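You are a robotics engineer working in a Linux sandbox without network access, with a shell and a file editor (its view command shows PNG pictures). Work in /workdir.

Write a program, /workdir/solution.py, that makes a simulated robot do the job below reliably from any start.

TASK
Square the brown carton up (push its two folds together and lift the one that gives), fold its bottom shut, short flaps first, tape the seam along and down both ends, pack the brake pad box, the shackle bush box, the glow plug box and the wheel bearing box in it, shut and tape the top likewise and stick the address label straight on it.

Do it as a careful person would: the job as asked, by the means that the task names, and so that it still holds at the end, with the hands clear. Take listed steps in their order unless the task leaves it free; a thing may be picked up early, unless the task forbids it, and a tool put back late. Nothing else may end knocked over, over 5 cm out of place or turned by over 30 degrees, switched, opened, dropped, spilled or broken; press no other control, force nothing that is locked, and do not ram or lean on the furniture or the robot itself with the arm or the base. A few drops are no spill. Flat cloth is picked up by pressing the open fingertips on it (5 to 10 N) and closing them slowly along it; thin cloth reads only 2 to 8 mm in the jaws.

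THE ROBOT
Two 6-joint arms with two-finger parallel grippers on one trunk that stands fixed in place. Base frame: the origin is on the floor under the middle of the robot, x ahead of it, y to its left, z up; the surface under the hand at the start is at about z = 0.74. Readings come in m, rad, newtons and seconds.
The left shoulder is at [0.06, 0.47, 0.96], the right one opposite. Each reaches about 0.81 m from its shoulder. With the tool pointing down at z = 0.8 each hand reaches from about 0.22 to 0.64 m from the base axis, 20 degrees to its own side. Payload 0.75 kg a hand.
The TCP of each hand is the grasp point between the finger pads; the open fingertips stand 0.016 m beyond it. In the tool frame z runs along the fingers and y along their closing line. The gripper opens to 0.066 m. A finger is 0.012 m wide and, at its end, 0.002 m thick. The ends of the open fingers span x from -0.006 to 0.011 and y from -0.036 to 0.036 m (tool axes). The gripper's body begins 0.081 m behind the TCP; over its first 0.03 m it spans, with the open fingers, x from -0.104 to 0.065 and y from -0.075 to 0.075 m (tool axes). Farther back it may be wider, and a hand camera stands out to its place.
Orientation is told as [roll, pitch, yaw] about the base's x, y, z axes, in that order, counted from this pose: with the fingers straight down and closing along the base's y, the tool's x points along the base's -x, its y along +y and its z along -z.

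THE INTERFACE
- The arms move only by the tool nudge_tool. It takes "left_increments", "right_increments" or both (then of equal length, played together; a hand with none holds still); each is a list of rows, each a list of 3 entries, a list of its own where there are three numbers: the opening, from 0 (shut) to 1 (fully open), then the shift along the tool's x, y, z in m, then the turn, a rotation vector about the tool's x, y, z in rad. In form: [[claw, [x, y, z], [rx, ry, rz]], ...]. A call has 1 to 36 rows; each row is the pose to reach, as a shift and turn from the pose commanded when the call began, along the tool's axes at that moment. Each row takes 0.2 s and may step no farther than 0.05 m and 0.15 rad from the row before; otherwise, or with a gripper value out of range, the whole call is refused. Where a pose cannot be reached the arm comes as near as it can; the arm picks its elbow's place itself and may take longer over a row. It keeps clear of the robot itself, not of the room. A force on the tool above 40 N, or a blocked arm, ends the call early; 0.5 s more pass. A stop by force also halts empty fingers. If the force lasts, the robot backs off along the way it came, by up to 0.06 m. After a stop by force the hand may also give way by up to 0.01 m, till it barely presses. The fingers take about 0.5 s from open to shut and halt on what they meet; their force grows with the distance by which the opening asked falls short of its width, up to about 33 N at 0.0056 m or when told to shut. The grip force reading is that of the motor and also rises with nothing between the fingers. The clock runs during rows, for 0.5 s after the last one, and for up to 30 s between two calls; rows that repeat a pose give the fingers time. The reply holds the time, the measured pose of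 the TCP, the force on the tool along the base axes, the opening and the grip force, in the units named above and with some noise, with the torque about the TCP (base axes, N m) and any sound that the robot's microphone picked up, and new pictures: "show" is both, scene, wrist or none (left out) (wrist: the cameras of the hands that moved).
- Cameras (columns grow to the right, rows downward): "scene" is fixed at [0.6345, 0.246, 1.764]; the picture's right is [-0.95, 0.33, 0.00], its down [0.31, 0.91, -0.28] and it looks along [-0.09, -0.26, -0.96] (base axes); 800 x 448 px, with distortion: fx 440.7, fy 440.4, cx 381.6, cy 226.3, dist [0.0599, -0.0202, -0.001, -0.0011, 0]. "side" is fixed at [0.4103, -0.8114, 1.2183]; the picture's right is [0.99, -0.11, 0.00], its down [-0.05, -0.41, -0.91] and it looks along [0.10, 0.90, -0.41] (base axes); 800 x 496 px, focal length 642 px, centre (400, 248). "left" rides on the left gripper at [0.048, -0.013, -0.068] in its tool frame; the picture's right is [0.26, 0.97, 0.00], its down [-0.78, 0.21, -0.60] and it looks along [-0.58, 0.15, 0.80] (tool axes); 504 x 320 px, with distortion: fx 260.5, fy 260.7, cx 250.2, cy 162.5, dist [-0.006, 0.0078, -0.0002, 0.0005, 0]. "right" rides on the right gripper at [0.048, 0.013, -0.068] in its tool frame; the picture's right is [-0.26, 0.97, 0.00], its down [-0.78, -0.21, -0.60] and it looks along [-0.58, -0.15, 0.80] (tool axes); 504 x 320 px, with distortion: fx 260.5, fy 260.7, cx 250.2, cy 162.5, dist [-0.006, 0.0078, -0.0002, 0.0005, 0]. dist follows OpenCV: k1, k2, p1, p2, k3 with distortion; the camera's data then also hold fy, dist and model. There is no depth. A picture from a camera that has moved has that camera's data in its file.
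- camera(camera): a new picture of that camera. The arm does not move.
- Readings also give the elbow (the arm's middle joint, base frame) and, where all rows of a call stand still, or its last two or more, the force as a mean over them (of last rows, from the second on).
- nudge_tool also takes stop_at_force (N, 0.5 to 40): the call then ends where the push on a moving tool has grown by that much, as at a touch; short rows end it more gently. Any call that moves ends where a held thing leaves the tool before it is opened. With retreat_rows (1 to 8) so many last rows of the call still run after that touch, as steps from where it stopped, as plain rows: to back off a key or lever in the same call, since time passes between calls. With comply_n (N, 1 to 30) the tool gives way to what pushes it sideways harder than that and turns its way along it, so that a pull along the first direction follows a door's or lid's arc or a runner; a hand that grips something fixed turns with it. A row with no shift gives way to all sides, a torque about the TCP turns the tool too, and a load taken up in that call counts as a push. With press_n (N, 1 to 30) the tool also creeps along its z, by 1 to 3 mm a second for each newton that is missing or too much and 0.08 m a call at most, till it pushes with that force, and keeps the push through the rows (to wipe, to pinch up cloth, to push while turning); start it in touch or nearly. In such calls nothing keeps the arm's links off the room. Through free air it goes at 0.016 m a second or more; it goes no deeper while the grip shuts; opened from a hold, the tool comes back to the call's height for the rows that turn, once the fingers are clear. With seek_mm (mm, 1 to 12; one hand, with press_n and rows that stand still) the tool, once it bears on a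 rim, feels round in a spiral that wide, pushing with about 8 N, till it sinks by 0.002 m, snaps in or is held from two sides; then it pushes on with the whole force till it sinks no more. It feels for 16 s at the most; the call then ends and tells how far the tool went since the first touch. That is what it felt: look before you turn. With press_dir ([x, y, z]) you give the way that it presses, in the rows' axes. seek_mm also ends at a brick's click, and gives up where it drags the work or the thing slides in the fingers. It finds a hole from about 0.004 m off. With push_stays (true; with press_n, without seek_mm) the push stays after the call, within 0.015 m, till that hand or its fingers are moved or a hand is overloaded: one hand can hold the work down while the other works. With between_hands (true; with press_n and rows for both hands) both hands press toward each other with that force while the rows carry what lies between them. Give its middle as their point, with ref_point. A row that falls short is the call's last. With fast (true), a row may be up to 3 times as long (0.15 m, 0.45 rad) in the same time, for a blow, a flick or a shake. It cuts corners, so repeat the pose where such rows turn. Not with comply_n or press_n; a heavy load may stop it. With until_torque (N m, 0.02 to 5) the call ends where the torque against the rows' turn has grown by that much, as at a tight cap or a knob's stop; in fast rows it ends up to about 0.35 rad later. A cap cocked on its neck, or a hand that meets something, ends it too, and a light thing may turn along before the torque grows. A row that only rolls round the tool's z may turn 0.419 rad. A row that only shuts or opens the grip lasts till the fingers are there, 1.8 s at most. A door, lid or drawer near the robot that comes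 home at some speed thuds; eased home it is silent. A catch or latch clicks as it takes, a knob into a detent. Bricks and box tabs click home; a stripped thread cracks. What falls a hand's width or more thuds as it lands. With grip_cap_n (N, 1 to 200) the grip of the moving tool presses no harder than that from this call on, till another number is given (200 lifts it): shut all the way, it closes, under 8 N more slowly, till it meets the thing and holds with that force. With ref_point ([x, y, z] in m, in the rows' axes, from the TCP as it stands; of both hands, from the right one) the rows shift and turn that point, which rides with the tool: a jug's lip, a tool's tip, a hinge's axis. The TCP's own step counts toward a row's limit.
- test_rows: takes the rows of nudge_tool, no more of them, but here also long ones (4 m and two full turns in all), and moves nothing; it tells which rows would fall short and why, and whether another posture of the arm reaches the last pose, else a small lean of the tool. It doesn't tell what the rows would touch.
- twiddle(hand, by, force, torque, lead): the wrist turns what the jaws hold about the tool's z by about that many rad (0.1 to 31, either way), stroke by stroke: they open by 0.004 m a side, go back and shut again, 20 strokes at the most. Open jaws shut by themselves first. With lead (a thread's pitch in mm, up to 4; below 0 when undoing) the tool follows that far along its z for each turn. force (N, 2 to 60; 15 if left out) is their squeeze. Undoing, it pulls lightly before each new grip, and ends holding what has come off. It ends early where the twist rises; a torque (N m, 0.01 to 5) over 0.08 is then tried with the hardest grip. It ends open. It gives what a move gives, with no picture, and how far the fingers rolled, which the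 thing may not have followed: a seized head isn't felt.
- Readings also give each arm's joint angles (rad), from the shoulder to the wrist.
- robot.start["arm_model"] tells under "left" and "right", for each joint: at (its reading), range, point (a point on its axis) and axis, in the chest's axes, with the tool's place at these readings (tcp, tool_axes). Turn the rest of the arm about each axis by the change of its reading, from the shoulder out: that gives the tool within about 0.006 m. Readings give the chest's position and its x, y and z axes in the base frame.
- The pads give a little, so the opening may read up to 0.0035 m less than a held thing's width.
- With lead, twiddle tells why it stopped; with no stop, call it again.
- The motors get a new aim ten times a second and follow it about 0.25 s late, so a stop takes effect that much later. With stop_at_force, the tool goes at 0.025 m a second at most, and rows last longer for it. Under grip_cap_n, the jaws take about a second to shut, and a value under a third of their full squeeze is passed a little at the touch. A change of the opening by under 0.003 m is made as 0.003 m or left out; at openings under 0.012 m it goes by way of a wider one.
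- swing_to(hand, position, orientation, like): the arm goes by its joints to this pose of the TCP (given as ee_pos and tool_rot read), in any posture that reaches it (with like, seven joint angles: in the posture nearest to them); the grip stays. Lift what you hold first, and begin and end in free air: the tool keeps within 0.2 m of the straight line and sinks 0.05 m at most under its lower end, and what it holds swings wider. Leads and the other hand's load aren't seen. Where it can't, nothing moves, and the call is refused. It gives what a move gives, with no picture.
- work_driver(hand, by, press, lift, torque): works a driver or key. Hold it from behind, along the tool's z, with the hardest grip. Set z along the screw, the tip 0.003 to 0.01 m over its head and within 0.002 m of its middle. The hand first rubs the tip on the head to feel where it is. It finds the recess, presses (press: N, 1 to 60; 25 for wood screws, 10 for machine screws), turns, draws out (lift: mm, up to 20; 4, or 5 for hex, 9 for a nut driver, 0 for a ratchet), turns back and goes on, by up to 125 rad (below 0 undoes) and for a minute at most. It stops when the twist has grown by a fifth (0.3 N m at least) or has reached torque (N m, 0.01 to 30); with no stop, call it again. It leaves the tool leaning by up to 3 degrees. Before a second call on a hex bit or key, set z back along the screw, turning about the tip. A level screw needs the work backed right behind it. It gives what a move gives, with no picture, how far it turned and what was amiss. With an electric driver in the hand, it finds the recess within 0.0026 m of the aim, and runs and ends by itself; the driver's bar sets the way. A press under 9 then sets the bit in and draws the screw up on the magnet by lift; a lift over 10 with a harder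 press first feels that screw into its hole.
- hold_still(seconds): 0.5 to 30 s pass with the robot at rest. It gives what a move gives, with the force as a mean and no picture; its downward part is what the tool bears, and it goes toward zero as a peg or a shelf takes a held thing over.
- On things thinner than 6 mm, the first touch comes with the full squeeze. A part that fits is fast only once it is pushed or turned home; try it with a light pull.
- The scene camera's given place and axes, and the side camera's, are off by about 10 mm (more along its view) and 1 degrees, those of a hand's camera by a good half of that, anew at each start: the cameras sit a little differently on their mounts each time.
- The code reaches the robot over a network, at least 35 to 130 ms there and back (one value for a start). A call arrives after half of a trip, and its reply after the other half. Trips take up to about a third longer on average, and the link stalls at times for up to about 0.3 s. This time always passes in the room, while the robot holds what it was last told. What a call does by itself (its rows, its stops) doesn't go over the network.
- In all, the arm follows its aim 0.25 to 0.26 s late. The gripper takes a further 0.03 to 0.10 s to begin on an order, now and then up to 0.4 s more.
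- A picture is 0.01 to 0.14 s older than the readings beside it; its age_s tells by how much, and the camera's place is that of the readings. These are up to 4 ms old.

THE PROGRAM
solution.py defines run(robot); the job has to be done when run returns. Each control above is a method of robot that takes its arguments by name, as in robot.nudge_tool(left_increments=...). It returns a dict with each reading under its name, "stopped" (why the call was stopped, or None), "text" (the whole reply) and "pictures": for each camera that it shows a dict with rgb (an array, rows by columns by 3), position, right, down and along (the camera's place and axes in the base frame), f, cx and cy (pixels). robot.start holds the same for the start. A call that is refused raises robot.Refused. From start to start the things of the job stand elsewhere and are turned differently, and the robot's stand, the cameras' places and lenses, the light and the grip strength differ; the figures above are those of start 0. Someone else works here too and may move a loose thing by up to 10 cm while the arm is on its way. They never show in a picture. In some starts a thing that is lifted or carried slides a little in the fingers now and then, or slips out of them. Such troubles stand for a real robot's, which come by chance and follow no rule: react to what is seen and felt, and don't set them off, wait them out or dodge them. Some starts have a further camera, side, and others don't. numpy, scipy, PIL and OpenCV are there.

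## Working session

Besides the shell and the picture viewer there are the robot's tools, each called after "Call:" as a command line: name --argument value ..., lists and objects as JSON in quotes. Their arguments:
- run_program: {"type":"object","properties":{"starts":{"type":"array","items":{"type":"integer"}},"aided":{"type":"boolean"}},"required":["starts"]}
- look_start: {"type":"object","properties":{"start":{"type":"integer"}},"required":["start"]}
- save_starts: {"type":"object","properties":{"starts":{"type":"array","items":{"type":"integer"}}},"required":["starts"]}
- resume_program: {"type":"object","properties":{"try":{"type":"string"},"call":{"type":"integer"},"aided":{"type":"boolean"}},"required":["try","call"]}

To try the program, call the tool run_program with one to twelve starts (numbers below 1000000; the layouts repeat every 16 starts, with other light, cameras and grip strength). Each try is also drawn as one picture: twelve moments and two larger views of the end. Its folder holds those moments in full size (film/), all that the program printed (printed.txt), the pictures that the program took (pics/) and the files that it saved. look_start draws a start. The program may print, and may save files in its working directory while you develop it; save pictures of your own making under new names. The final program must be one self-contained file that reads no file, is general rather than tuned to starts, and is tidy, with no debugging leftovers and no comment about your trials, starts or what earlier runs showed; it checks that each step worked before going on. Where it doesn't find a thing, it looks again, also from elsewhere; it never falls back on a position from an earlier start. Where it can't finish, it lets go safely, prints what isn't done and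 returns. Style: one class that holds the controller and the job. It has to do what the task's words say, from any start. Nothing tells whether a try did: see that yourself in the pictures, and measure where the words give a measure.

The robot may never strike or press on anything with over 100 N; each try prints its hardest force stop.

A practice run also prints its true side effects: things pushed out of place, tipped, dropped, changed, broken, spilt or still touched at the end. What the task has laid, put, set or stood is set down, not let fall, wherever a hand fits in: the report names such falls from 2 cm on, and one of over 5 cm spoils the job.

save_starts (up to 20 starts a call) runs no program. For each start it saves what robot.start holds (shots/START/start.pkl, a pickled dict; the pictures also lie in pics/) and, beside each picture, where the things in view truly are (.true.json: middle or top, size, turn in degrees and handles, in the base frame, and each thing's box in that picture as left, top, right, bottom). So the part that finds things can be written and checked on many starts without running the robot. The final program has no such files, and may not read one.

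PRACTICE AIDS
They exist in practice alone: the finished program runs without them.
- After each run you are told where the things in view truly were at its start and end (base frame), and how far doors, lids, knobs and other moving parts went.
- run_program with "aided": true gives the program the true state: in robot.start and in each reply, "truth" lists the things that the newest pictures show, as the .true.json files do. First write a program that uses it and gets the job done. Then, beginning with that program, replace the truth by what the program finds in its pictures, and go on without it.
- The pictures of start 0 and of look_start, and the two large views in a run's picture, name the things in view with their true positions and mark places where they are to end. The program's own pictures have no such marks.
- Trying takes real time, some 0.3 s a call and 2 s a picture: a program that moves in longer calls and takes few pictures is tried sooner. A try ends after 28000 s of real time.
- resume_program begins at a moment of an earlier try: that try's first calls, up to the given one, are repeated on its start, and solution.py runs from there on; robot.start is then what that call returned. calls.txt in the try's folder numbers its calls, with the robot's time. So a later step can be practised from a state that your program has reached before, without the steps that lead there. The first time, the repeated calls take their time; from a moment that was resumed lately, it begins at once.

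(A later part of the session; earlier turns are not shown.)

View /workdir/v/scenes0.png

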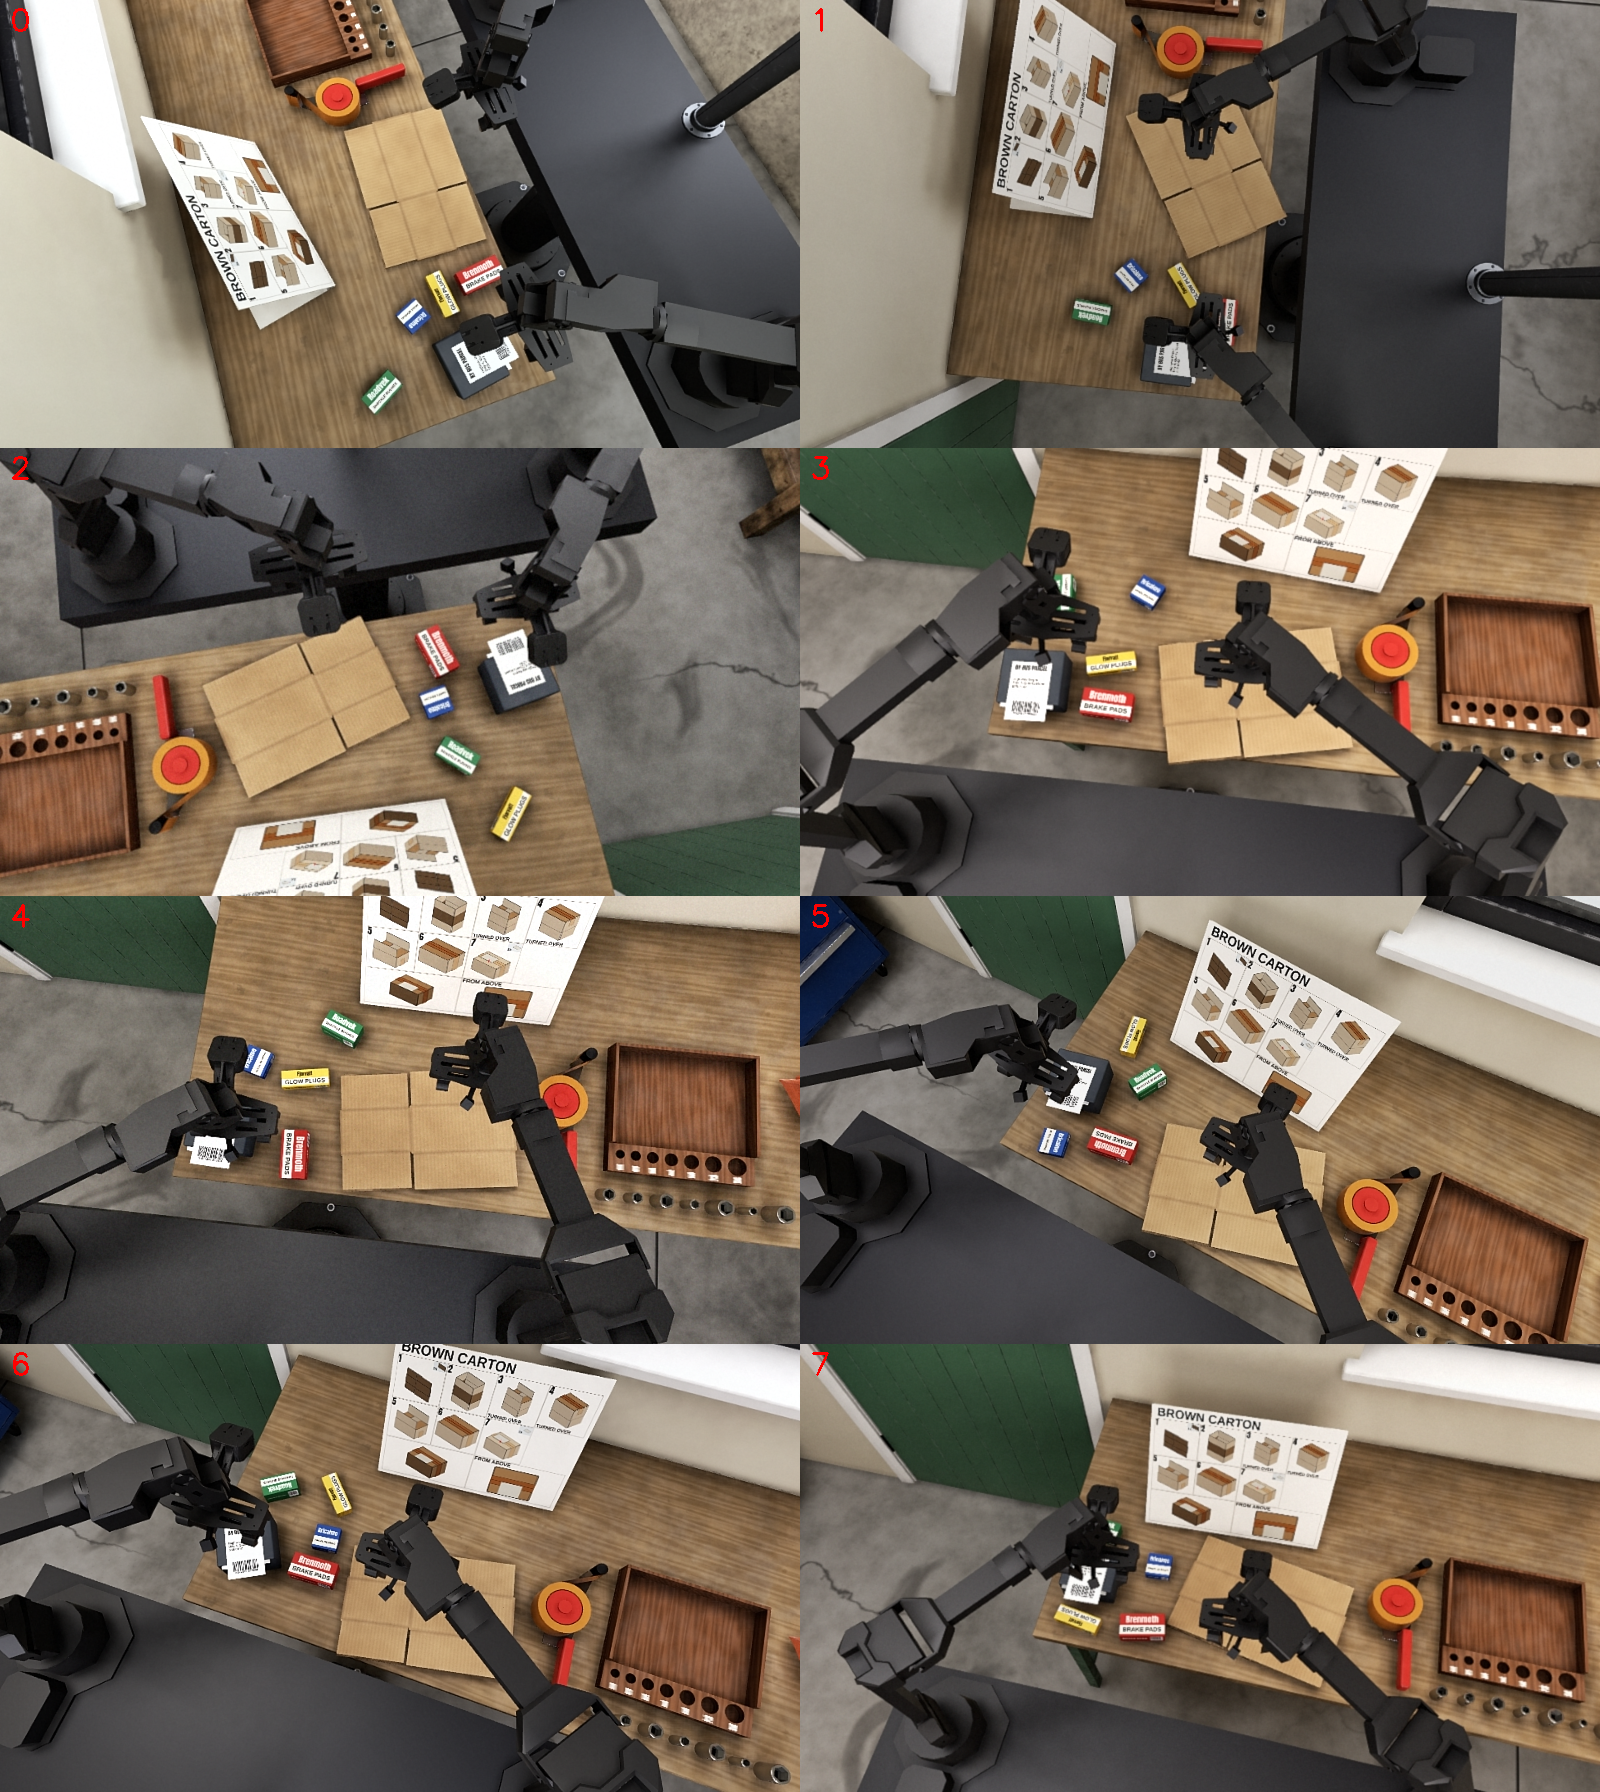

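View /workdir/v/scenes1.png

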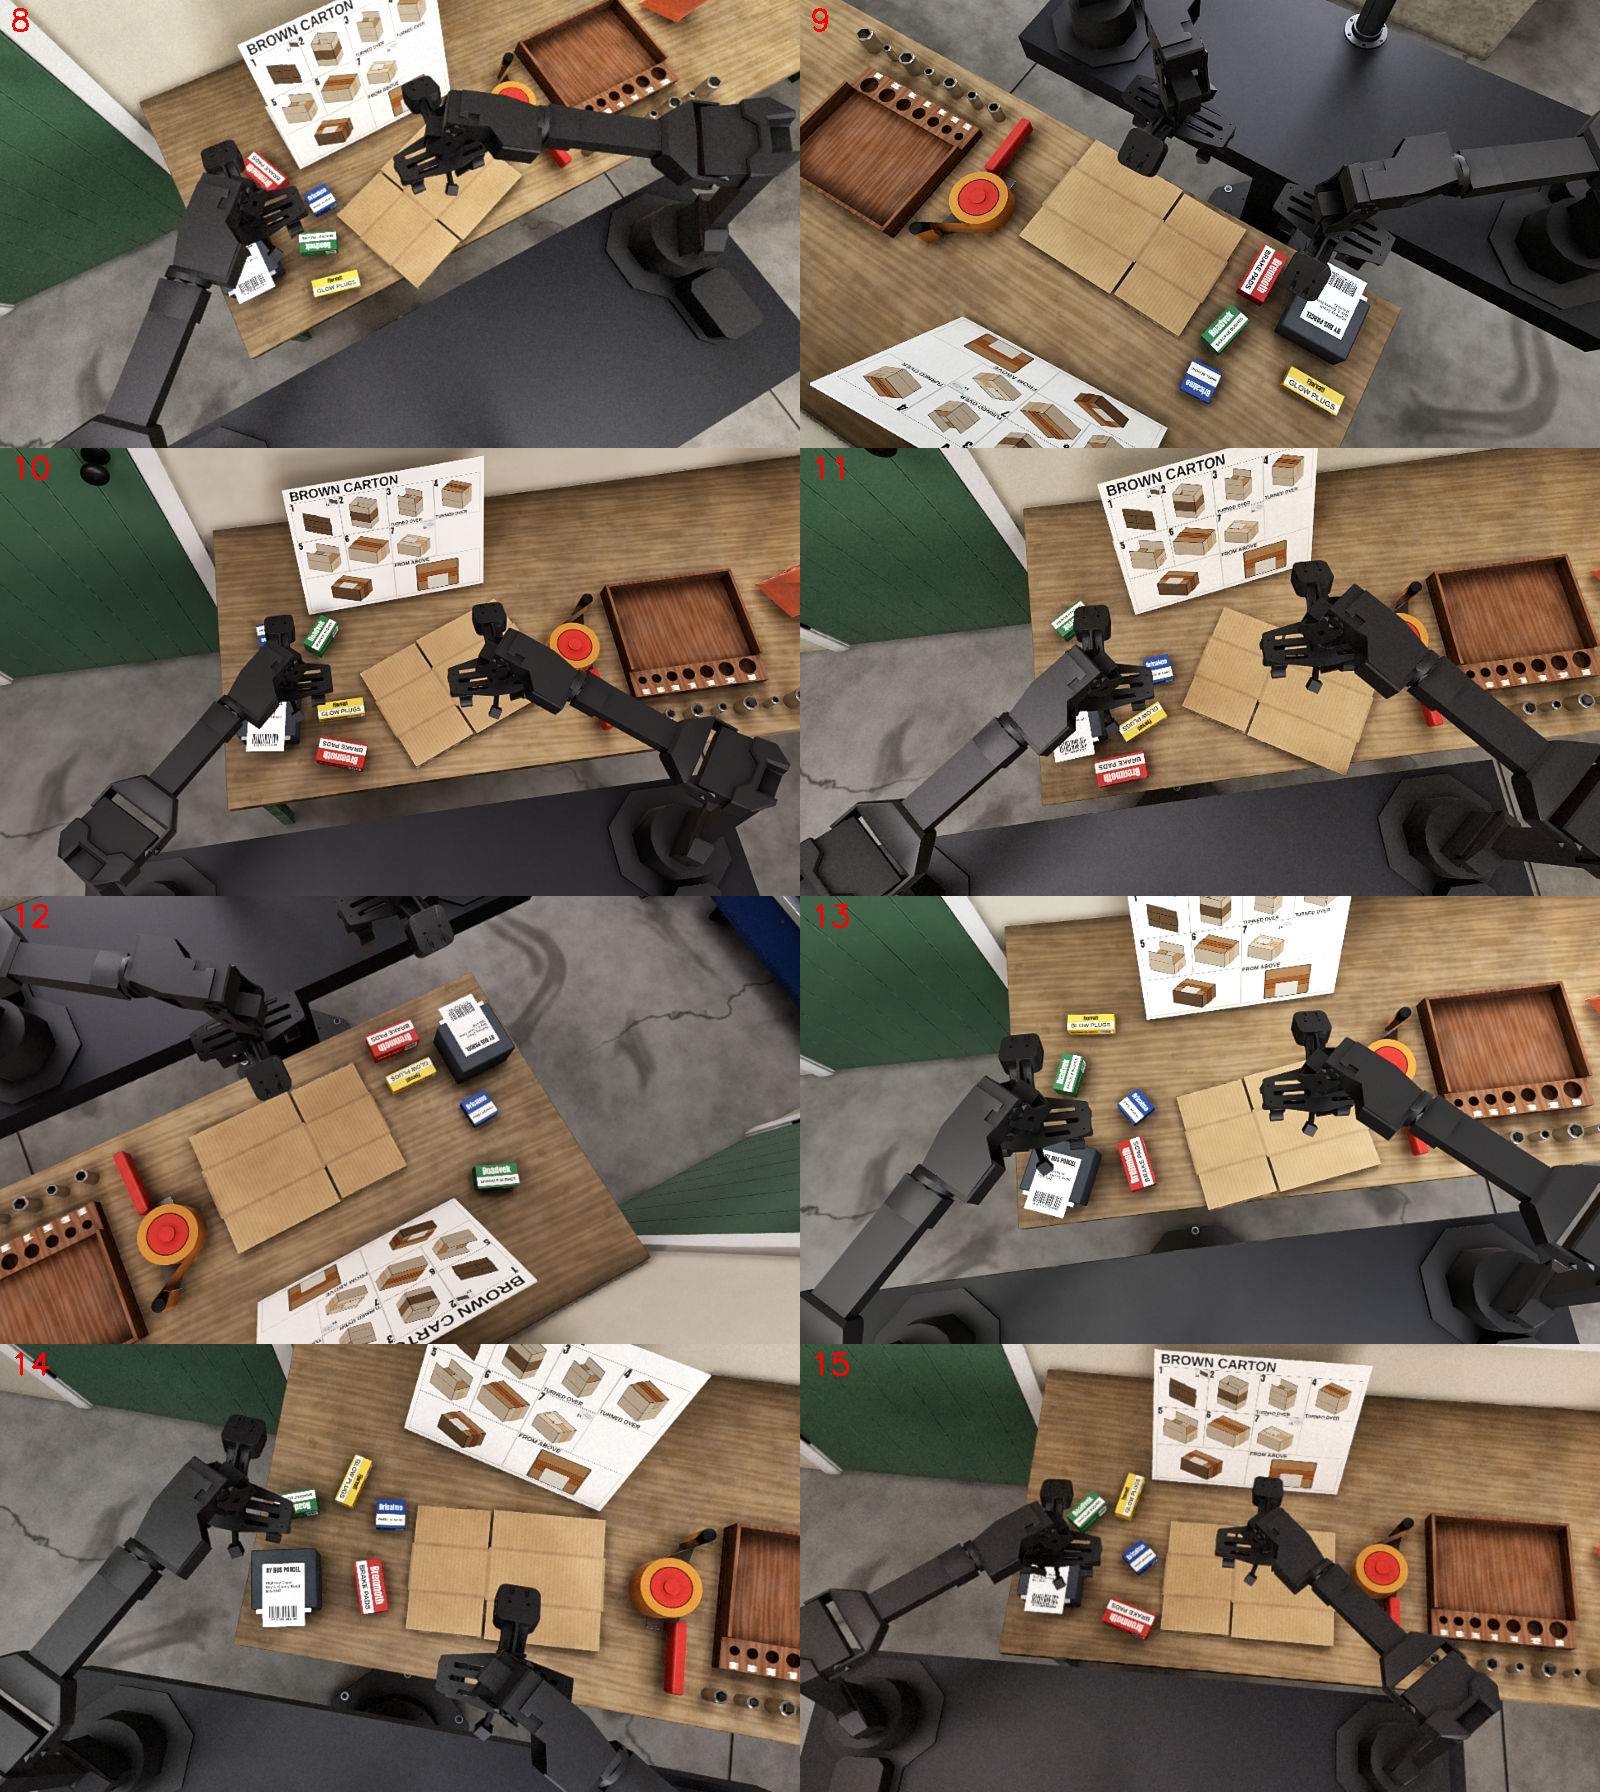

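```bash
cd /workdir; python3 - <<'E'
import json,pickle,os
for i in range(16):
    s=pickle.load(open(f'shots/{i}/start.pkl','rb'))
    d=json.load(open(f'shots/{i}/pics/000_scene.true.json'))
    T={t['name']:t for t in d['things']}
    print(i,list(s['pictures']),s['chest position'],s['pictures']['scene']['position'],s['pictures']['scene']['f'], s['arm_model']['left']['point'][0])
    for n,t in T.items():
        if 'size' in t: print('    ',n,t.get('centre',t.get('top')),t['size'],t['yaw'])
E
```

```text
0 ['scene', 'right', 'left', 'side'] [-0.0001, -0.0002, 0.9598] [0.6345 0.246  1.764 ] 440.7 [0.06, 0.47, -0.048]
     brown carton [0.443, -0.035, 0.742] [0.22, 0.101, 0.004] -93.0
     brake pad box [0.378, 0.154, 0.759] [0.1, 0.052, 0.038] -174.0
     brown carton inside [0.398, -0.033, 0.818] [0.208, 0.138] -93.0
     shackle bush box [0.668, 0.313, 0.76] [0.08, 0.044, 0.04] -154.0
     glow plug box [0.472, 0.165, 0.752] [0.1, 0.036, 0.024] -85.0
     wheel bearing box [0.551, 0.189, 0.751] [0.056, 0.056, 0.022] 22.0
     address label [0.443, 0.309, 0.815] [0.076, 0.114, 0.0] -83.0
     label feeder [0.469, 0.312, 0.777] [0.12, 0.118, 0.075] -83.0
1 ['scene', 'right', 'left', 'side'] [-0.0, 0.0, 0.9597] [0.4564 0.0638 2.1415] 591.8 [0.06, 0.47, -0.048]
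     brake pad box [0.337, 0.139, 0.759] [0.1, 0.052, 0.038] -91.0
     brown carton inside [0.334, -0.169, 0.818] [0.208, 0.138] -61.0
     shackle bush box [0.633, 0.146, 0.76] [0.08, 0.044, 0.04] -6.0
     glow plug box [0.431, 0.067, 0.752] [0.1, 0.036, 0.024] -54.0
     wheel bearing box [0.556, 0.057, 0.751] [0.056, 0.056, 0.022] 138.0
     address label [0.423, 0.222, 0.815] [0.076, 0.114, 0.0] -92.0
     label feeder [0.449, 0.221, 0.777] [0.12, 0.118, 0.075] -92.0
2 ['scene', 'right', 'left', 'side'] [-0.0, 0.0001, 0.9599] [ 0.562  -0.0353  1.7473] 478.3 [0.06, 0.47, -0.048]
     brown carton [0.391, -0.096, 0.742] [0.22, 0.101, 0.004] -75.0
     brake pad box [0.354, 0.12, 0.759] [0.1, 0.052, 0.038] 17.0
     brown carton inside [0.348, -0.108, 0.818] [0.208, 0.138] -75.0
     shackle bush box [0.574, 0.117, 0.76] [0.08, 0.044, 0.04] 49.0
     glow plug box [0.703, 0.2, 0.752] [0.1, 0.036, 0.024] 140.0
     wheel bearing box [0.458, 0.099, 0.751] [0.056, 0.056, 0.022] -80.0
     address label [0.413, 0.263, 0.815] [0.076, 0.114, 0.0] -80.0
     label feeder [0.439, 0.267, 0.777] [0.12, 0.118, 0.075] -80.0
3 ['scene', 'right', 'left', 'side'] [0.0001, 0.0001, 0.9599] [0.1333 0.006  1.7598] 512.4 [0.06, 0.47, -0.048]
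     brown carton [0.374, -0.037, 0.742] [0.22, 0.101, 0.004] -79.0
     brake pad box [0.333, 0.178, 0.759] [0.1, 0.052, 0.038] -92.0
     brown carton inside [0.33, -0.045, 0.818] [0.208, 0.138] -79.0
     shackle bush box [0.56, 0.306, 0.76] [0.08, 0.044, 0.04] 6.0
     glow plug box [0.422, 0.184, 0.752] [0.1, 0.036, 0.024] -77.0
     wheel bearing box [0.589, 0.129, 0.751] [0.056, 0.056, 0.022] -116.0
     address label [0.334, 0.323, 0.815] [0.076, 0.114, 0.0] -87.0
     label feeder [0.36, 0.324, 0.777] [0.12, 0.118, 0.075] -87.0
4 ['scene', 'right', 'left', 'side'] [0.0001, 0.0001, 0.9599] [ 0.2502 -0.1858  1.7795] 488.7 [0.06, 0.47, -0.048]
     brown carton [0.402, -0.183, 0.742] [0.22, 0.101, 0.004] -82.0
     brake pad box [0.326, 0.013, 0.759] [0.1, 0.052, 0.038] -175.0
     brown carton inside [0.358, -0.189, 0.818] [0.208, 0.138] -82.0
     shackle bush box [0.609, -0.052, 0.76] [0.08, 0.044, 0.04] -112.0
     glow plug box [0.492, 0.014, 0.752] [0.1, 0.036, 0.024] -80.0
     wheel bearing box [0.518, 0.124, 0.751] [0.056, 0.056, 0.022] -15.0
     address label [0.339, 0.163, 0.815] [0.076, 0.114, 0.0] -92.0
     label feeder [0.365, 0.162, 0.777] [0.12, 0.118, 0.075] -92.0
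5 ['scene', 'right', 'left', 'side'] [-0.0, -0.0, 0.9599] [ 0.1733 -0.1566  1.7192] 441.5 [0.06, 0.47, -0.048]
     brown carton [0.382, -0.092, 0.742] [0.22, 0.101, 0.004] -74.0
     brake pad box [0.365, 0.124, 0.759] [0.1, 0.052, 0.038] 99.0
     brown carton inside [0.339, -0.104, 0.818] [0.208, 0.138] -74.0
     shackle bush box [0.538, 0.132, 0.76] [0.08, 0.044, 0.04] -28.0
     glow plug box [0.633, 0.224, 0.752] [0.1, 0.036, 0.024] -169.0
     wheel bearing box [0.31, 0.248, 0.751] [0.056, 0.056, 0.022] -165.0
     address label [0.43, 0.26, 0.815] [0.076, 0.114, 0.0] -78.0
     label feeder [0.455, 0.266, 0.777] [0.12, 0.118, 0.075] -78.0
6 ['scene', 'right', 'left', 'side'] [0.0001, 0.0, 0.96] [ 0.1223 -0.1304  1.7453] 458.0 [0.06, 0.47, -0.048]
     brown carton [0.344, -0.082, 0.742] [0.22, 0.101, 0.004] -79.0
     brake pad box [0.355, 0.109, 0.759] [0.1, 0.052, 0.038] -88.0
     brown carton inside [0.3, -0.09, 0.818] [0.208, 0.138] -79.0
     shackle bush box [0.519, 0.257, 0.76] [0.08, 0.044, 0.04] 124.0
     glow plug box [0.548, 0.129, 0.752] [0.1, 0.036, 0.024] 42.0
     wheel bearing box [0.438, 0.112, 0.751] [0.056, 0.056, 0.022] -83.0
     address label [0.335, 0.249, 0.815] [0.076, 0.114, 0.0] -62.0
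     label feeder [0.358, 0.261, 0.777] [0.12, 0.118, 0.075] -62.0
7 ['scene', 'right', 'left', 'side'] [0.0, 0.0001, 0.9599] [-0.0382 -0.0211  2.0589] 610.6 [0.06, 0.47, -0.048]
     brake pad box [0.371, 0.172, 0.759] [0.1, 0.052, 0.038] -77.0
     brown carton inside [0.453, 0.002, 0.818] [0.208, 0.138] -101.0
     shackle bush box [0.588, 0.324, 0.76] [0.08, 0.044, 0.04] -97.0
     glow plug box [0.359, 0.32, 0.752] [0.1, 0.036, 0.024] 81.0
     wheel bearing box [0.529, 0.172, 0.751] [0.056, 0.056, 0.022] -86.0
     address label [0.44, 0.314, 0.815] [0.076, 0.114, 0.0] -88.0
     label feeder [0.466, 0.315, 0.777] [0.12, 0.118, 0.075] -88.0
8 ['scene', 'right', 'left', 'side'] [-0.0001, 0.0001, 0.9603] [0.136  0.116  1.6958] 432.0 [0.06, 0.47, -0.0481]
     brown carton [0.371, -0.074, 0.742] [0.22, 0.101, 0.004] -71.0
     brake pad box [0.615, 0.171, 0.759] [0.1, 0.052, 0.038] 21.0
     brown carton inside [0.329, -0.089, 0.818] [0.208, 0.138] -71.0
     shackle bush box [0.407, 0.132, 0.76] [0.08, 0.044, 0.04] 67.0
     glow plug box [0.31, 0.138, 0.752] [0.1, 0.036, 0.024] -104.0
     wheel bearing box [0.501, 0.084, 0.751] [0.056, 0.056, 0.022] -86.0
     address label [0.409, 0.285, 0.815] [0.076, 0.114, 0.0] -90.0
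     label feeder [0.435, 0.285, 0.777] [0.12, 0.118, 0.075] -90.0
9 ['scene', 'right', 'left', 'side'] [0.0001, -0.0001, 0.9601] [0.6475 0.0682 1.7165] 520.5 [0.06, 0.47, -0.048]
     brown carton [0.392, -0.118, 0.742] [0.22, 0.101, 0.004] -92.0
     brake pad box [0.341, 0.061, 0.759] [0.1, 0.052, 0.038] 0.0
     brown carton inside [0.348, -0.117, 0.818] [0.208, 0.138] -92.0
     shackle bush box [0.467, 0.051, 0.76] [0.08, 0.044, 0.04] 166.0
     glow plug box [0.479, 0.233, 0.752] [0.1, 0.036, 0.024] 91.0
     wheel bearing box [0.565, 0.058, 0.751] [0.056, 0.056, 0.022] -85.0
     address label [0.334, 0.188, 0.815] [0.076, 0.114, 0.0] -89.0
     label feeder [0.36, 0.188, 0.777] [0.12, 0.118, 0.075] -89.0
10 ['scene', 'right', 'left', 'side'] [-0.0002, 0.0001, 0.96] [0.0243 0.0659 2.0227] 610.6 [0.06, 0.47, -0.048]
     brown carton [0.44, -0.09, 0.742] [0.22, 0.101, 0.004] -68.0
     brake pad box [0.333, 0.115, 0.759] [0.1, 0.052, 0.038] 71.0
     brown carton inside [0.398, -0.107, 0.818] [0.208, 0.138] -68.0
     shackle bush box [0.611, 0.13, 0.76] [0.08, 0.044, 0.04] -37.0
     glow plug box [0.433, 0.106, 0.752] [0.1, 0.036, 0.024] -90.0
     wheel bearing box [0.635, 0.244, 0.751] [0.056, 0.056, 0.022] 97.0
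     address label [0.404, 0.26, 0.815] [0.076, 0.114, 0.0] -97.0
     label feeder [0.43, 0.256, 0.777] [0.12, 0.118, 0.075] -97.0
11 ['scene', 'right', 'left', 'side'] [0.0, 0.0002, 0.96] [ 0.1879 -0.0198  1.7359] 474.9 [0.06, 0.47, -0.0481]
     brown carton [0.42, -0.2, 0.742] [0.22, 0.101, 0.004] -121.0
     brake pad box [0.254, 0.094, 0.759] [0.1, 0.052, 0.038] 94.0
     brown carton inside [0.382, -0.177, 0.818] [0.208, 0.138] -121.0
     shackle bush box [0.588, 0.168, 0.76] [0.08, 0.044, 0.04] 123.0
     glow plug box [0.345, 0.042, 0.752] [0.1, 0.036, 0.024] 115.0
     wheel bearing box [0.454, -0.004, 0.751] [0.056, 0.056, 0.022] -84.0
     address label [0.34, 0.179, 0.815] [0.076, 0.114, 0.0] -85.0
     label feeder [0.366, 0.182, 0.777] [0.12, 0.118, 0.075] -85.0
12 ['scene', 'right', 'left', 'side'] [-0.0001, -0.0, 0.9601] [ 0.6786 -0.0354  1.6971] 476.3 [0.06, 0.47, -0.048]
     brown carton [0.455, -0.025, 0.742] [0.22, 0.101, 0.004] -90.0
     brake pad box [0.33, 0.177, 0.759] [0.1, 0.052, 0.038] -94.0
     brown carton inside [0.41, -0.025, 0.818] [0.208, 0.138] -90.0
     shackle bush box [0.678, 0.224, 0.76] [0.08, 0.044, 0.04] 68.0
     glow plug box [0.415, 0.177, 0.752] [0.1, 0.036, 0.024] -91.0
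     wheel bearing box [0.542, 0.268, 0.751] [0.056, 0.056, 0.022] 94.0
     address label [0.39, 0.317, 0.815] [0.076, 0.114, 0.0] -90.0
13 ['scene', 'right', 'left', 'side'] [0.0, -0.0, 0.9599] [0.2001 0.0416 1.7447] 482.2 [0.06, 0.47, -0.0481]
     brown carton [0.384, -0.105, 0.742] [0.22, 0.101, 0.004] -81.0
     brake pad box [0.354, 0.115, 0.759] [0.1, 0.052, 0.038] 11.0
     brown carton inside [0.34, -0.112, 0.818] [0.208, 0.138] -81.0
     shackle bush box [0.56, 0.237, 0.76] [0.08, 0.044, 0.04] -19.0
     glow plug box [0.675, 0.184, 0.752] [0.1, 0.036, 0.024] -95.0
     wheel bearing box [0.476, 0.106, 0.751] [0.056, 0.056, 0.022] -146.0
     address label [0.328, 0.272, 0.815] [0.076, 0.114, 0.0] -111.0
14 ['scene', 'right', 'left', 'side'] [0.0001, 0.0, 0.96] [0.3209 0.057  1.7412] 513.1 [0.06, 0.47, -0.048]
     brown carton [0.47, -0.059, 0.742] [0.22, 0.101, 0.004] -86.0
     brake pad box [0.408, 0.119, 0.759] [0.1, 0.052, 0.038] -162.0
     brown carton inside [0.425, -0.062, 0.818] [0.208, 0.138] -86.0
     shackle bush box [0.544, 0.29, 0.76] [0.08, 0.044, 0.04] 110.0
     glow plug box [0.61, 0.189, 0.752] [0.1, 0.036, 0.024] 166.0
     wheel bearing box [0.556, 0.106, 0.751] [0.056, 0.056, 0.022] -83.0
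     address label [0.362, 0.27, 0.815] [0.076, 0.114, 0.0] -79.0
     label feeder [0.388, 0.276, 0.777] [0.12, 0.118, 0.075] -79.0
15 ['scene', 'right', 'left', 'side'] [0.0002, 0.0001, 0.9599] [ 0.0251 -0.0802  2.0416] 610.6 [0.06, 0.47, -0.0481]
     brown carton [0.405, -0.125, 0.742] [0.22, 0.101, 0.004] -90.0
     brake pad box [0.296, 0.049, 0.759] [0.1, 0.052, 0.038] 74.0
     brown carton inside [0.36, -0.125, 0.818] [0.208, 0.138] -90.0
     shackle bush box [0.527, 0.168, 0.76] [0.08, 0.044, 0.04] -37.0
     glow plug box [0.577, 0.08, 0.752] [0.1, 0.036, 0.024] -12.0
     wheel bearing box [0.436, 0.042, 0.751] [0.056, 0.056, 0.022] -44.0
     address label [0.34, 0.217, 0.815] [0.076, 0.114, 0.0] -90.0
     label feeder [0.366, 0.217, 0.777] [0.12, 0.118, 0.075] -90.0
```

```bash
cd /workdir; python3 - <<'E'
import cv2, numpy as np, glob, os
fs=[f'shots/{i}/pics/000_side.png' for i in range(16) if os.path.exists(f'shots/{i}/pics/000_side.png')]
print(fs)
ims=[cv2.imread(f) for f in fs][:8]
for im,f in zip(ims,fs): cv2.putText(im,f.split('/')[1],(10,30),0,1,(0,0,255),2)
while len(ims)%2: ims.append(ims[0]*0)
cv2.imwrite('v/sides.png',np.vstack([np.hstack(ims[2*j:2*j+2]) for j in range(len(ims)//2)]))
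E
```

```text
['shots/0/pics/000_side.png', 'shots/1/pics/000_side.png', 'shots/2/pics/000_side.png', 'shots/3/pics/000_side.png', 'shots/4/pics/000_side.png', 'shots/5/pics/000_side.png', 'shots/6/pics/000_side.png', 'shots/7/pics/000_side.png', 'shots/8/pics/000_side.png', 'shots/9/pics/000_side.png', 'shots/10/pics/000_side.png', 'shots/11/pics/000_side.png', 'shots/12/pics/000_side.png', 'shots/13/pics/000_side.png', 'shots/14/pics/000_side.png', 'shots/15/pics/000_side.png']
```

View /workdir/v/sides.png

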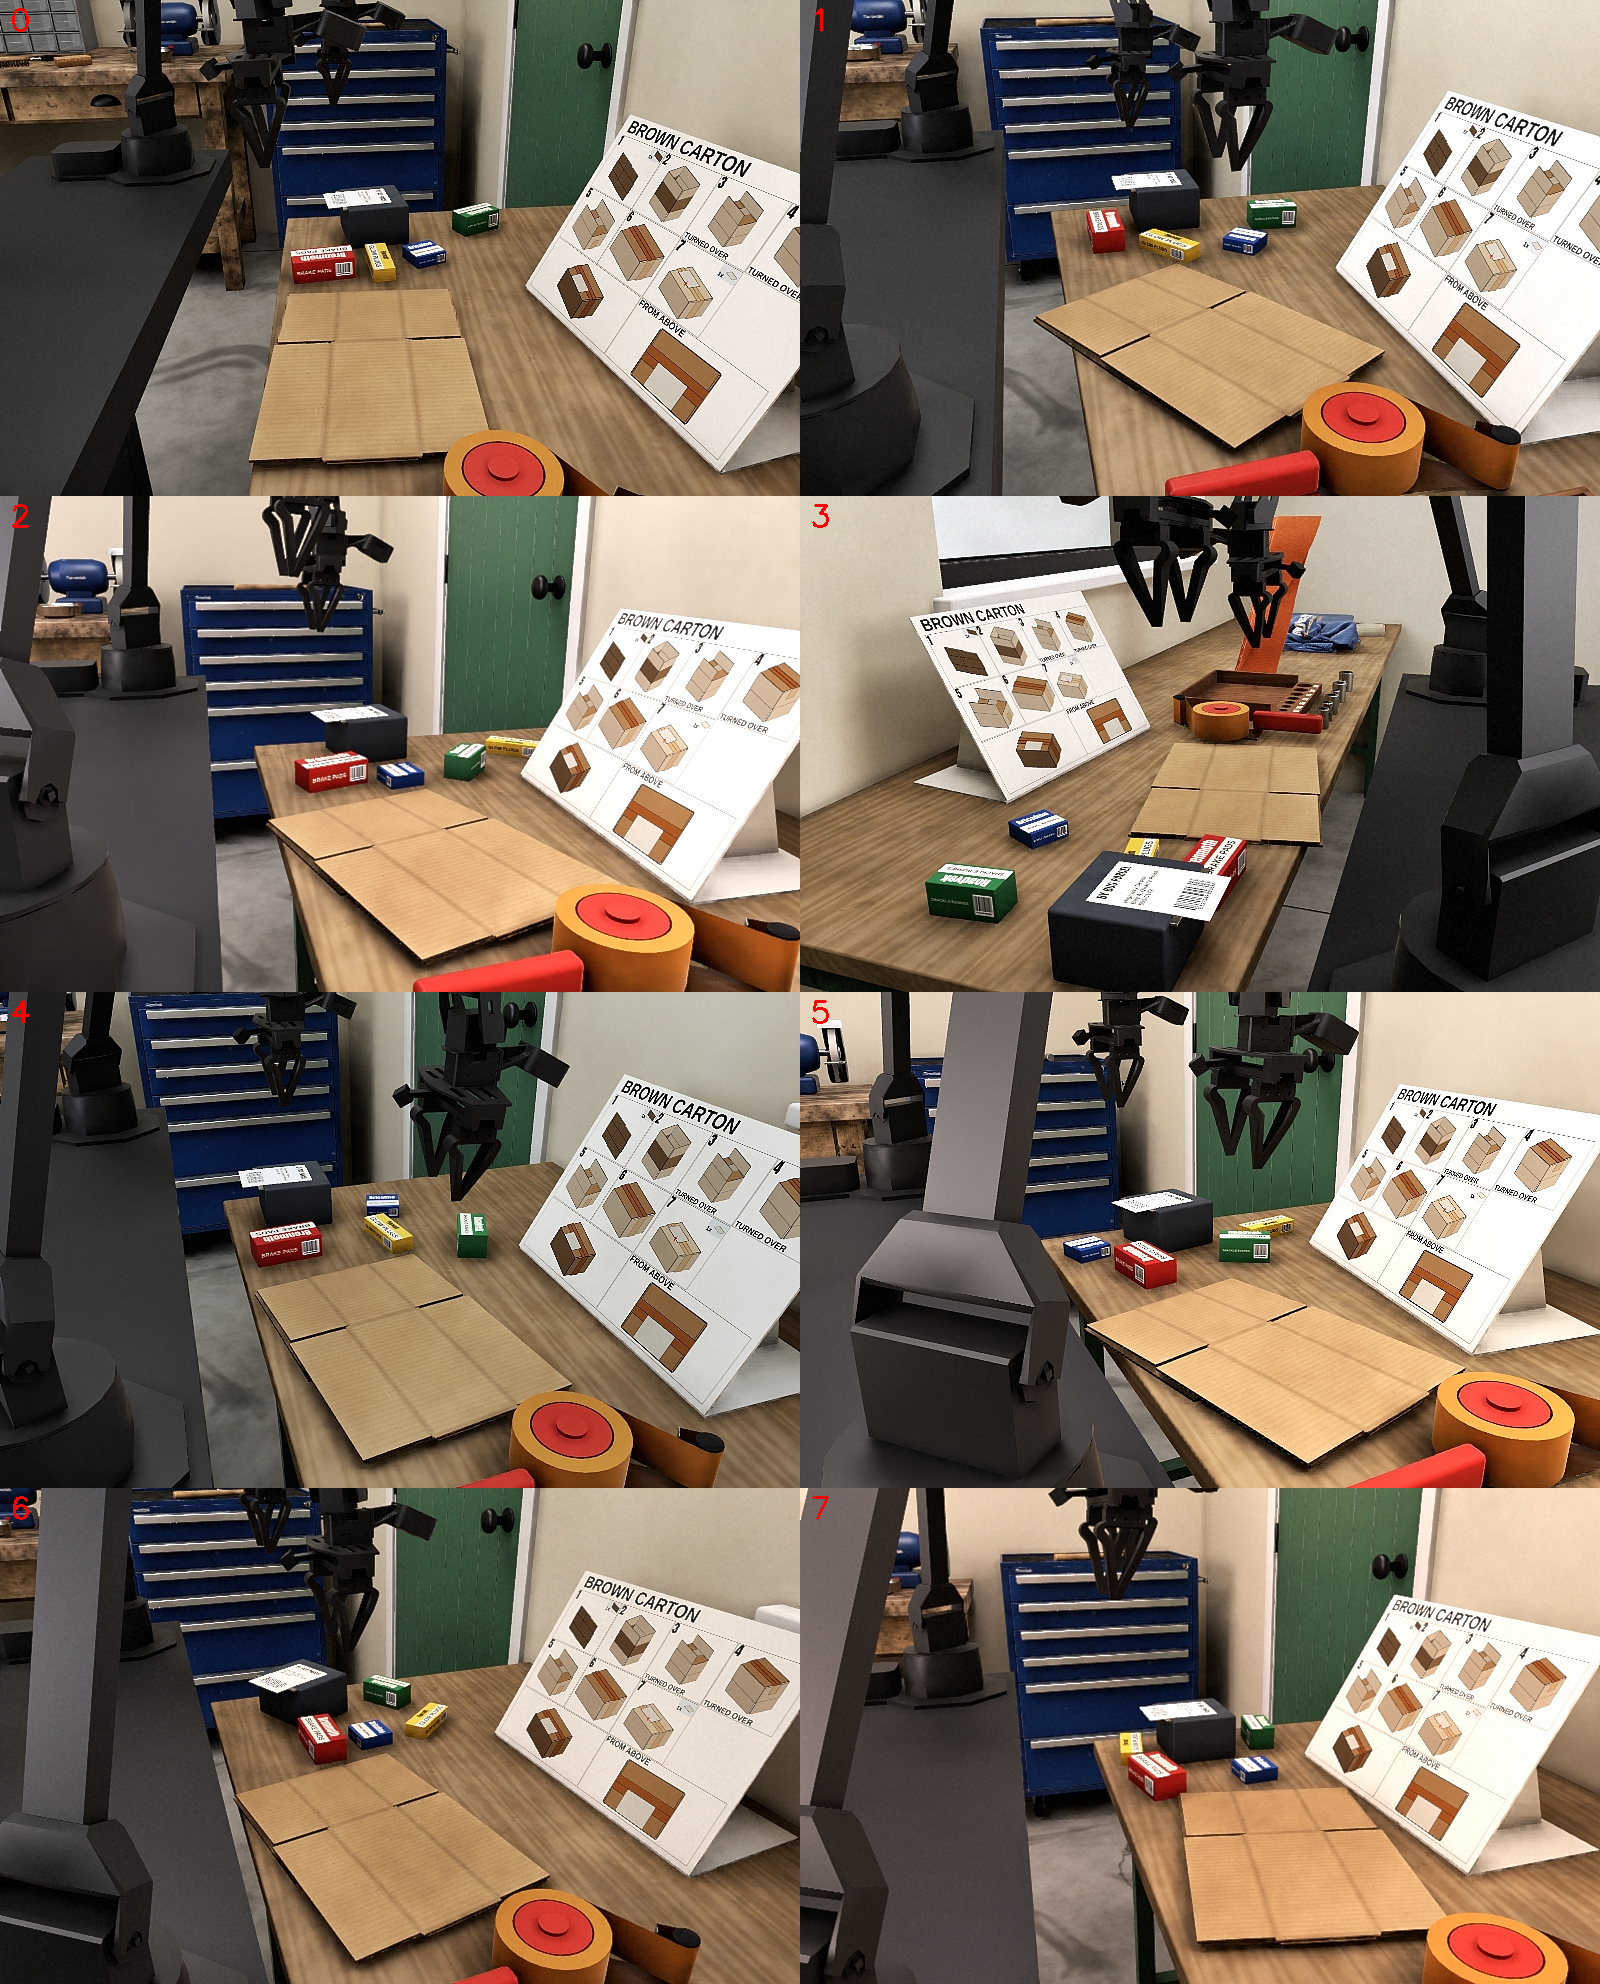

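```bash
mkdir -p /workdir/dev; cd /workdir; cat > dev/base0.py <<'E'
import numpy as np, cv2, json
from scipy.spatial.transform import Rotation as Rot
R0=np.diag([-1.,1,-1])
def rpy2R(r): return Rot.from_euler('xyz',r).as_matrix()@R0
def R2rpy(R): return Rot.from_matrix(R@R0).as_euler('xyz')
def unit(v): v=np.array(v,float); return v/np.linalg.norm(v)
def frame(z,y):
    z=unit(z); y=unit(np.array(y,float)-z*np.dot(y,z)); return np.column_stack([np.cross(y,z),y,z])
class B:
    def __init__(s,robot):
        s.r=robot; s.last=robot.start; s.cmd={}; s.g={}
        for h in ('left','right'):
            s.cmd[h]=s.pose(h); s.g[h]=min(1,s.last[h+'_opening']/0.0659)
        s.n=0
    def pose(s,h): return np.array(s.last[h+'_ee_pos']),rpy2R(s.last[h+'_tool_rot'])
    def go(s,h,p=None,R=None,g=None,step=0.03,**kw):
        p0,Ra=s.cmd[h]; p=p0 if p is None else np.array(p,float); R=Ra if R is None else R; g=s.g[h] if g is None else g
        rv=Rot.from_matrix(Ra.T@R).as_rotvec(); d=Ra.T@(p-p0)
        n=int(max(1,np.ceil(np.linalg.norm(d)/step),np.ceil(np.linalg.norm(rv)/0.14)))
        rows=[[g,list(d*k/n),list(rv*k/n)] for k in range(1,n+1)]
        s.last=s.r.nudge_tool(**{h+'_increments':rows},**kw); s.cmd[h]=(p,R); s.g[h]=g
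        pm,Rm=s.pose(h)
        print(h,'err',np.round(pm-p,4),np.round(Rot.from_matrix(Rm@R.T).as_rotvec(),3),'F',s.last[h+'_ft_force'],s.last['stopped'])
        return s.last
    def swing(s,h,p,R,**kw):
        s.last=s.r.swing_to(hand=h,position=list(map(float,p)),orientation=list(map(float,R2rpy(R))),**kw); s.cmd[h]=(np.array(p,float),R)
        pm,Rm=s.pose(h)
        print(h,'swing err',np.round(pm-p,4),np.round(Rot.from_matrix(Rm@R.T).as_rotvec(),3),s.last[h+'_joint angles'],s.last['stopped'])
    def look(s,h,eye,at,up=(0,0,1)):
        al=unit(np.array(at,float)-eye); ri=unit(np.cross(al,up)); dn=np.cross(al,ri)
        sg=1 if h=='left' else -1
        C=np.column_stack([[0.26*sg,0.97,0],[-0.78,0.21*sg,-0.6],[-0.58,0.15*sg,0.8]])
        U,_,V=np.linalg.svd(C); C=U@V
        R=np.column_stack([-ri,-dn,al])@C.T
        return np.array(eye)-R@np.array([0.048,-0.013*sg,-0.068]),R
E
cat dev/base0.py > solution.py; cat >> solution.py <<'E'
def run(robot):
    b=B(robot)
    print([m for m in dir(robot) if not m.startswith('_')])
    print(b.last['text'][-300:])
    b.go('right',[0.45,-0.40,0.92],rpy2R([0,0,0]),show='wrist')
    print(b.last['text'])
    b.go('right',[0.45,-0.38,0.86],rpy2R([0,0.5,0]),show='wrist')
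    b.go('right',[0.52,-0.38,0.85],rpy2R([0,0.6,0]),show='wrist')
    b.go('right',[0.45,-0.30,0.92],rpy2R([0,0,-1.57]),show='wrist')
    b.go('right',[0.50,-0.27,0.80],rpy2R([-0.3,0,-1.57]),show='wrist')
    b.go('right',[0.42,-0.27,0.80],rpy2R([-0.3,0,-1.57]),show='wrist')
    b.go('right',[0.55,-0.25,0.80],rpy2R([-0.3,0,-1.57]),show='wrist')
    b.go('right',[0.55,-0.25,0.95],rpy2R([-0.3,0,-1.57]))
    b.go('right',[0.56,-0.08,0.98],rpy2R([0,-0.2,0]),show='wrist')
    b.go('left',[0.36,0.31,0.86],rpy2R([0,0,0]),show='both')
    b.go('left',[0.33,0.31,0.82],rpy2R([0,-0.6,0]),show='wrist')
    r=robot.camera(camera='side'); print(r.keys(), r['text'])
E
```

```text
(no output)
```

Call:
run_program --starts '[0]' --aided true

```text
start 0: the program ran to its end; ended at 19 s after 12 calls; force stops 0; side effects: none; picture: runs/002_start0/film.png
truly, at the start (base frame, m): brown carton middle [0.443, -0.035, 0.742], turned -93.0 degrees; brake pad box middle [0.378, 0.154, 0.759], turned -174.0 degrees; brown carton inside top [0.398, -0.033, 0.818], turned -93.0 degrees; shackle bush box middle [0.668, 0.313, 0.76], turned -154.0 degrees; glow plug box middle [0.472, 0.165, 0.752], turned -85.0 degrees; wheel bearing box middle [0.551, 0.189, 0.751], turned 22.0 degrees; address label middle [0.443, 0.309, 0.815], turned -83.0 degrees; label feeder middle [0.469, 0.312, 0.777], turned -83.0 degrees; brown carton back bottom flap middle [0.346, -0.18, 0.751], turned to 0.0 degrees (shut 90.0, open 0.0); brown carton front bottom flap middle [0.354, -0.03, 0.742], turned to 0.0 degrees (shut 90.0, open 0.0); brown carton left bottom flap middle [0.36, 0.004, 0.748], turned to 0.0 degrees (shut 90.0, open 0.0); brown carton right bottom flap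 middle [0.349, -0.215, 0.744], turned to -0.0 degrees (shut 90.0, open 0.0); brown carton back wall middle [0.435, -0.185, 0.751], turned to 178.0 degrees (shut 90.0, open 0.0); brown carton left wall middle [0.445, 0.0, 0.748], turned to 2.0 degrees (shut 90.0, open 0.0); brown carton right wall middle [0.433, -0.22, 0.744], turned to 2.0 degrees (shut 90.0, open 0.0); brown carton back top flap middle [0.524, -0.189, 0.751], turned to 0.0 degrees (shut 90.0, open 0.0)
truly, at the end (base frame, m): brake pad box middle [0.378, 0.154, 0.759], turned -174.0 degrees; brown carton inside top [0.398, -0.033, 0.818], turned -93.0 degrees; shackle bush box middle [0.668, 0.313, 0.76], turned -154.0 degrees; glow plug box middle [0.472, 0.165, 0.752], turned -85.0 degrees; wheel bearing box middle [0.551, 0.189, 0.751], turned 22.0 degrees; address label middle [0.443, 0.309, 0.815], turned -83.0 degrees; brown carton right top flap middle [0.518, -0.224, 0.744], turned to -0.0 degrees (shut 90.0, open 0.0); brown carton back top flap middle [0.524, -0.189, 0.751], turned to 0.0 degrees (shut 90.0, open 0.0); label feeder middle [0.469, 0.312, 0.777], turned -83.0 degrees; red tape gun middle [0.509, -0.381, 0.769], turned 2.0 degrees; brown carton right wall middle [0.433, -0.22, 0.744], turned to 2.0 degrees (shut 90.0, open 0.0); brown carton back wall middle [0.435, -0.185, 0.751], turned to 178.0 degrees (shut 90.0, open 0.0); brown carton right bottom flap middle [0.349, -0.215, 0.744], turned to -0.0 degrees (shut 90.0, open 0.0); brown carton front top flap middle [0.532, -0.04, 0.742], turned to 0.0 degrees (shut 90.0, open 0.0); brown carton back bottom flap middle [0.346, -0.18, 0.751], turned to 0.0 degrees (shut 90.0, open 0.0); brown carton left top flap middle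 [0.53, -0.004, 0.748], turned to 0.0 degrees (shut 90.0, open 0.0)
truly, parts that move: brown carton back bottom flap turns from 90 (shut) to 0 (open) degrees: 0 at the start, 0 to 0 on the way, 0 at the end; brown carton front bottom flap turns from 90 (shut) to 0 (open) degrees: 0 at the start, 0 to 0 on the way, 0 at the end; brown carton left bottom flap turns from 90 (shut) to 0 (open) degrees: 0 at the start, 0 to 0 on the way, 0 at the end; brown carton right bottom flap turns from 90 (shut) to 0 (open) degrees: -0 at the start, -0 to -0 on the way, -0 at the end; brown carton back wall turns from 90 (shut) to 0 (open) degrees: 178 at the start, 178 to 178 on the way, 178 at the end; brown carton left wall turns from 90 (shut) to 0 (open) degrees: 2 at the start, 2 to 2 on the way, 2 at the end; brown carton right wall turns from 90 (shut) to 0 (open) degrees: 2 at the start, 2 to 2 on the way, 2 at the end; brown carton back top flap turns from 90 (shut) to 0 (open) degrees: 0 at the start, 0 to 0 on the way, 0 at the end
['Refused', 'start']
2]
right_wrist_torque: [0.0, -0.01, 0.03]
right_opening: 0.0659
right_gripper_force: 0.2
right_joint angles: [0.918, 0.344, 0.0, 1.187, 0.002, 1.634, 0.911]
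right_elbow: [0.1561, -0.345, 1.222]
chest position: [-0.0001, -0.0002, 0.9598]
chest axes: [[1.0, 0.0, 0.0], [0.0, 1.0, 0.0], [0.0, 0.0, 1.0]]
right err [0.0005 0.0031 0.003 ] [ 0.016 -0.003 -0.005] F [-0.4, -0.6, 2.2] None
clock: 3.0
left_ee_pos: [0.4099, 0.2636, 1.0206]
left_tool_rot: [0.009, 0.016, -0.004]
left_ft_force: [-0.7, -0.2, -0.2]
left_wrist_torque: [0.02, -0.02, 0.01]
left_opening: 0.0659
left_gripper_force: 0.1
left_joint angles: [0.532, 0.176, 0.0, 1.477, 0.0, 1.508, 0.529]
left_elbow: [0.156, 0.4139, 1.245]
right_ee_pos: [0.4505, -0.3969, 0.923]
right_tool_rot: [0.016, -0.003, -0.005]
right_ft_force: [-0.4, -0.6, 2.2]
right_wrist_torque: [-0.02, 0.05, -0.06]
right_opening: 0.0659
right_gripper_force: 0.0
right_joint angles: [0.176, 0.209, 0.0, 1.768, 0.017, 1.161, 0.175]
right_elbow: [0.1789, -0.4492, 1.2411]
right joints allow a turn about the tool's z of: [2.793, -3.142]
chest position: [-0.0001, -0.0002, 0.9598]
chest axes: [[1.0, 0.0, 0.0], [0.0, 1.0, 0.0], [0.0, 0.0, 1.0]]
right err [-0.0031  0.0008  0.0006] [ 0.012  0.001 -0.007] F [-6.7, -1.0, -0.2] None
right err [-0.0013  0.0031 -0.0001] [0.013 0.002 0.009] F [-9.9, -2.1, 1.1] None
right err [-0.0009  0.0016 -0.0045] [0.011 0.014 0.006] F [5.4, 2.9, -0.1] None
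right err [-0.0036  0.006   0.0017] [ 0.005 -0.    -0.002] F [-7.5, -2.9, 0.7] None
right err [ 0.0007  0.0021 -0.0071] [0.007 0.014 0.001] F [6.1, 3.4, -2.8] None
right err [-0.0004  0.003   0.0006] [0.014 0.007 0.004] F [-11.7, -3.7, 1.5] None
right err [-0.0002  0.0024 -0.0571] [ 0.01   0.007 -0.001] F [-3.9, -2.4, 0.9] None
right err [-0.0112 -0.1622 -0.0977] [-0.086  0.398 -1.527] F [5.5, 1.8, -1.6] None
left err [ 0.001  -0.0041  0.008 ] [-0.004 -0.014 -0.003] F [0.3, -0.8, 1.9] None
left err [ 0.0049 -0.0023  0.0058] [-0.01  -0.012  0.005] F [1.1, 0.0, 2.2] None
dict_keys(['stopped', 'text', 'taken', 'truth', 'pictures']) taken
```

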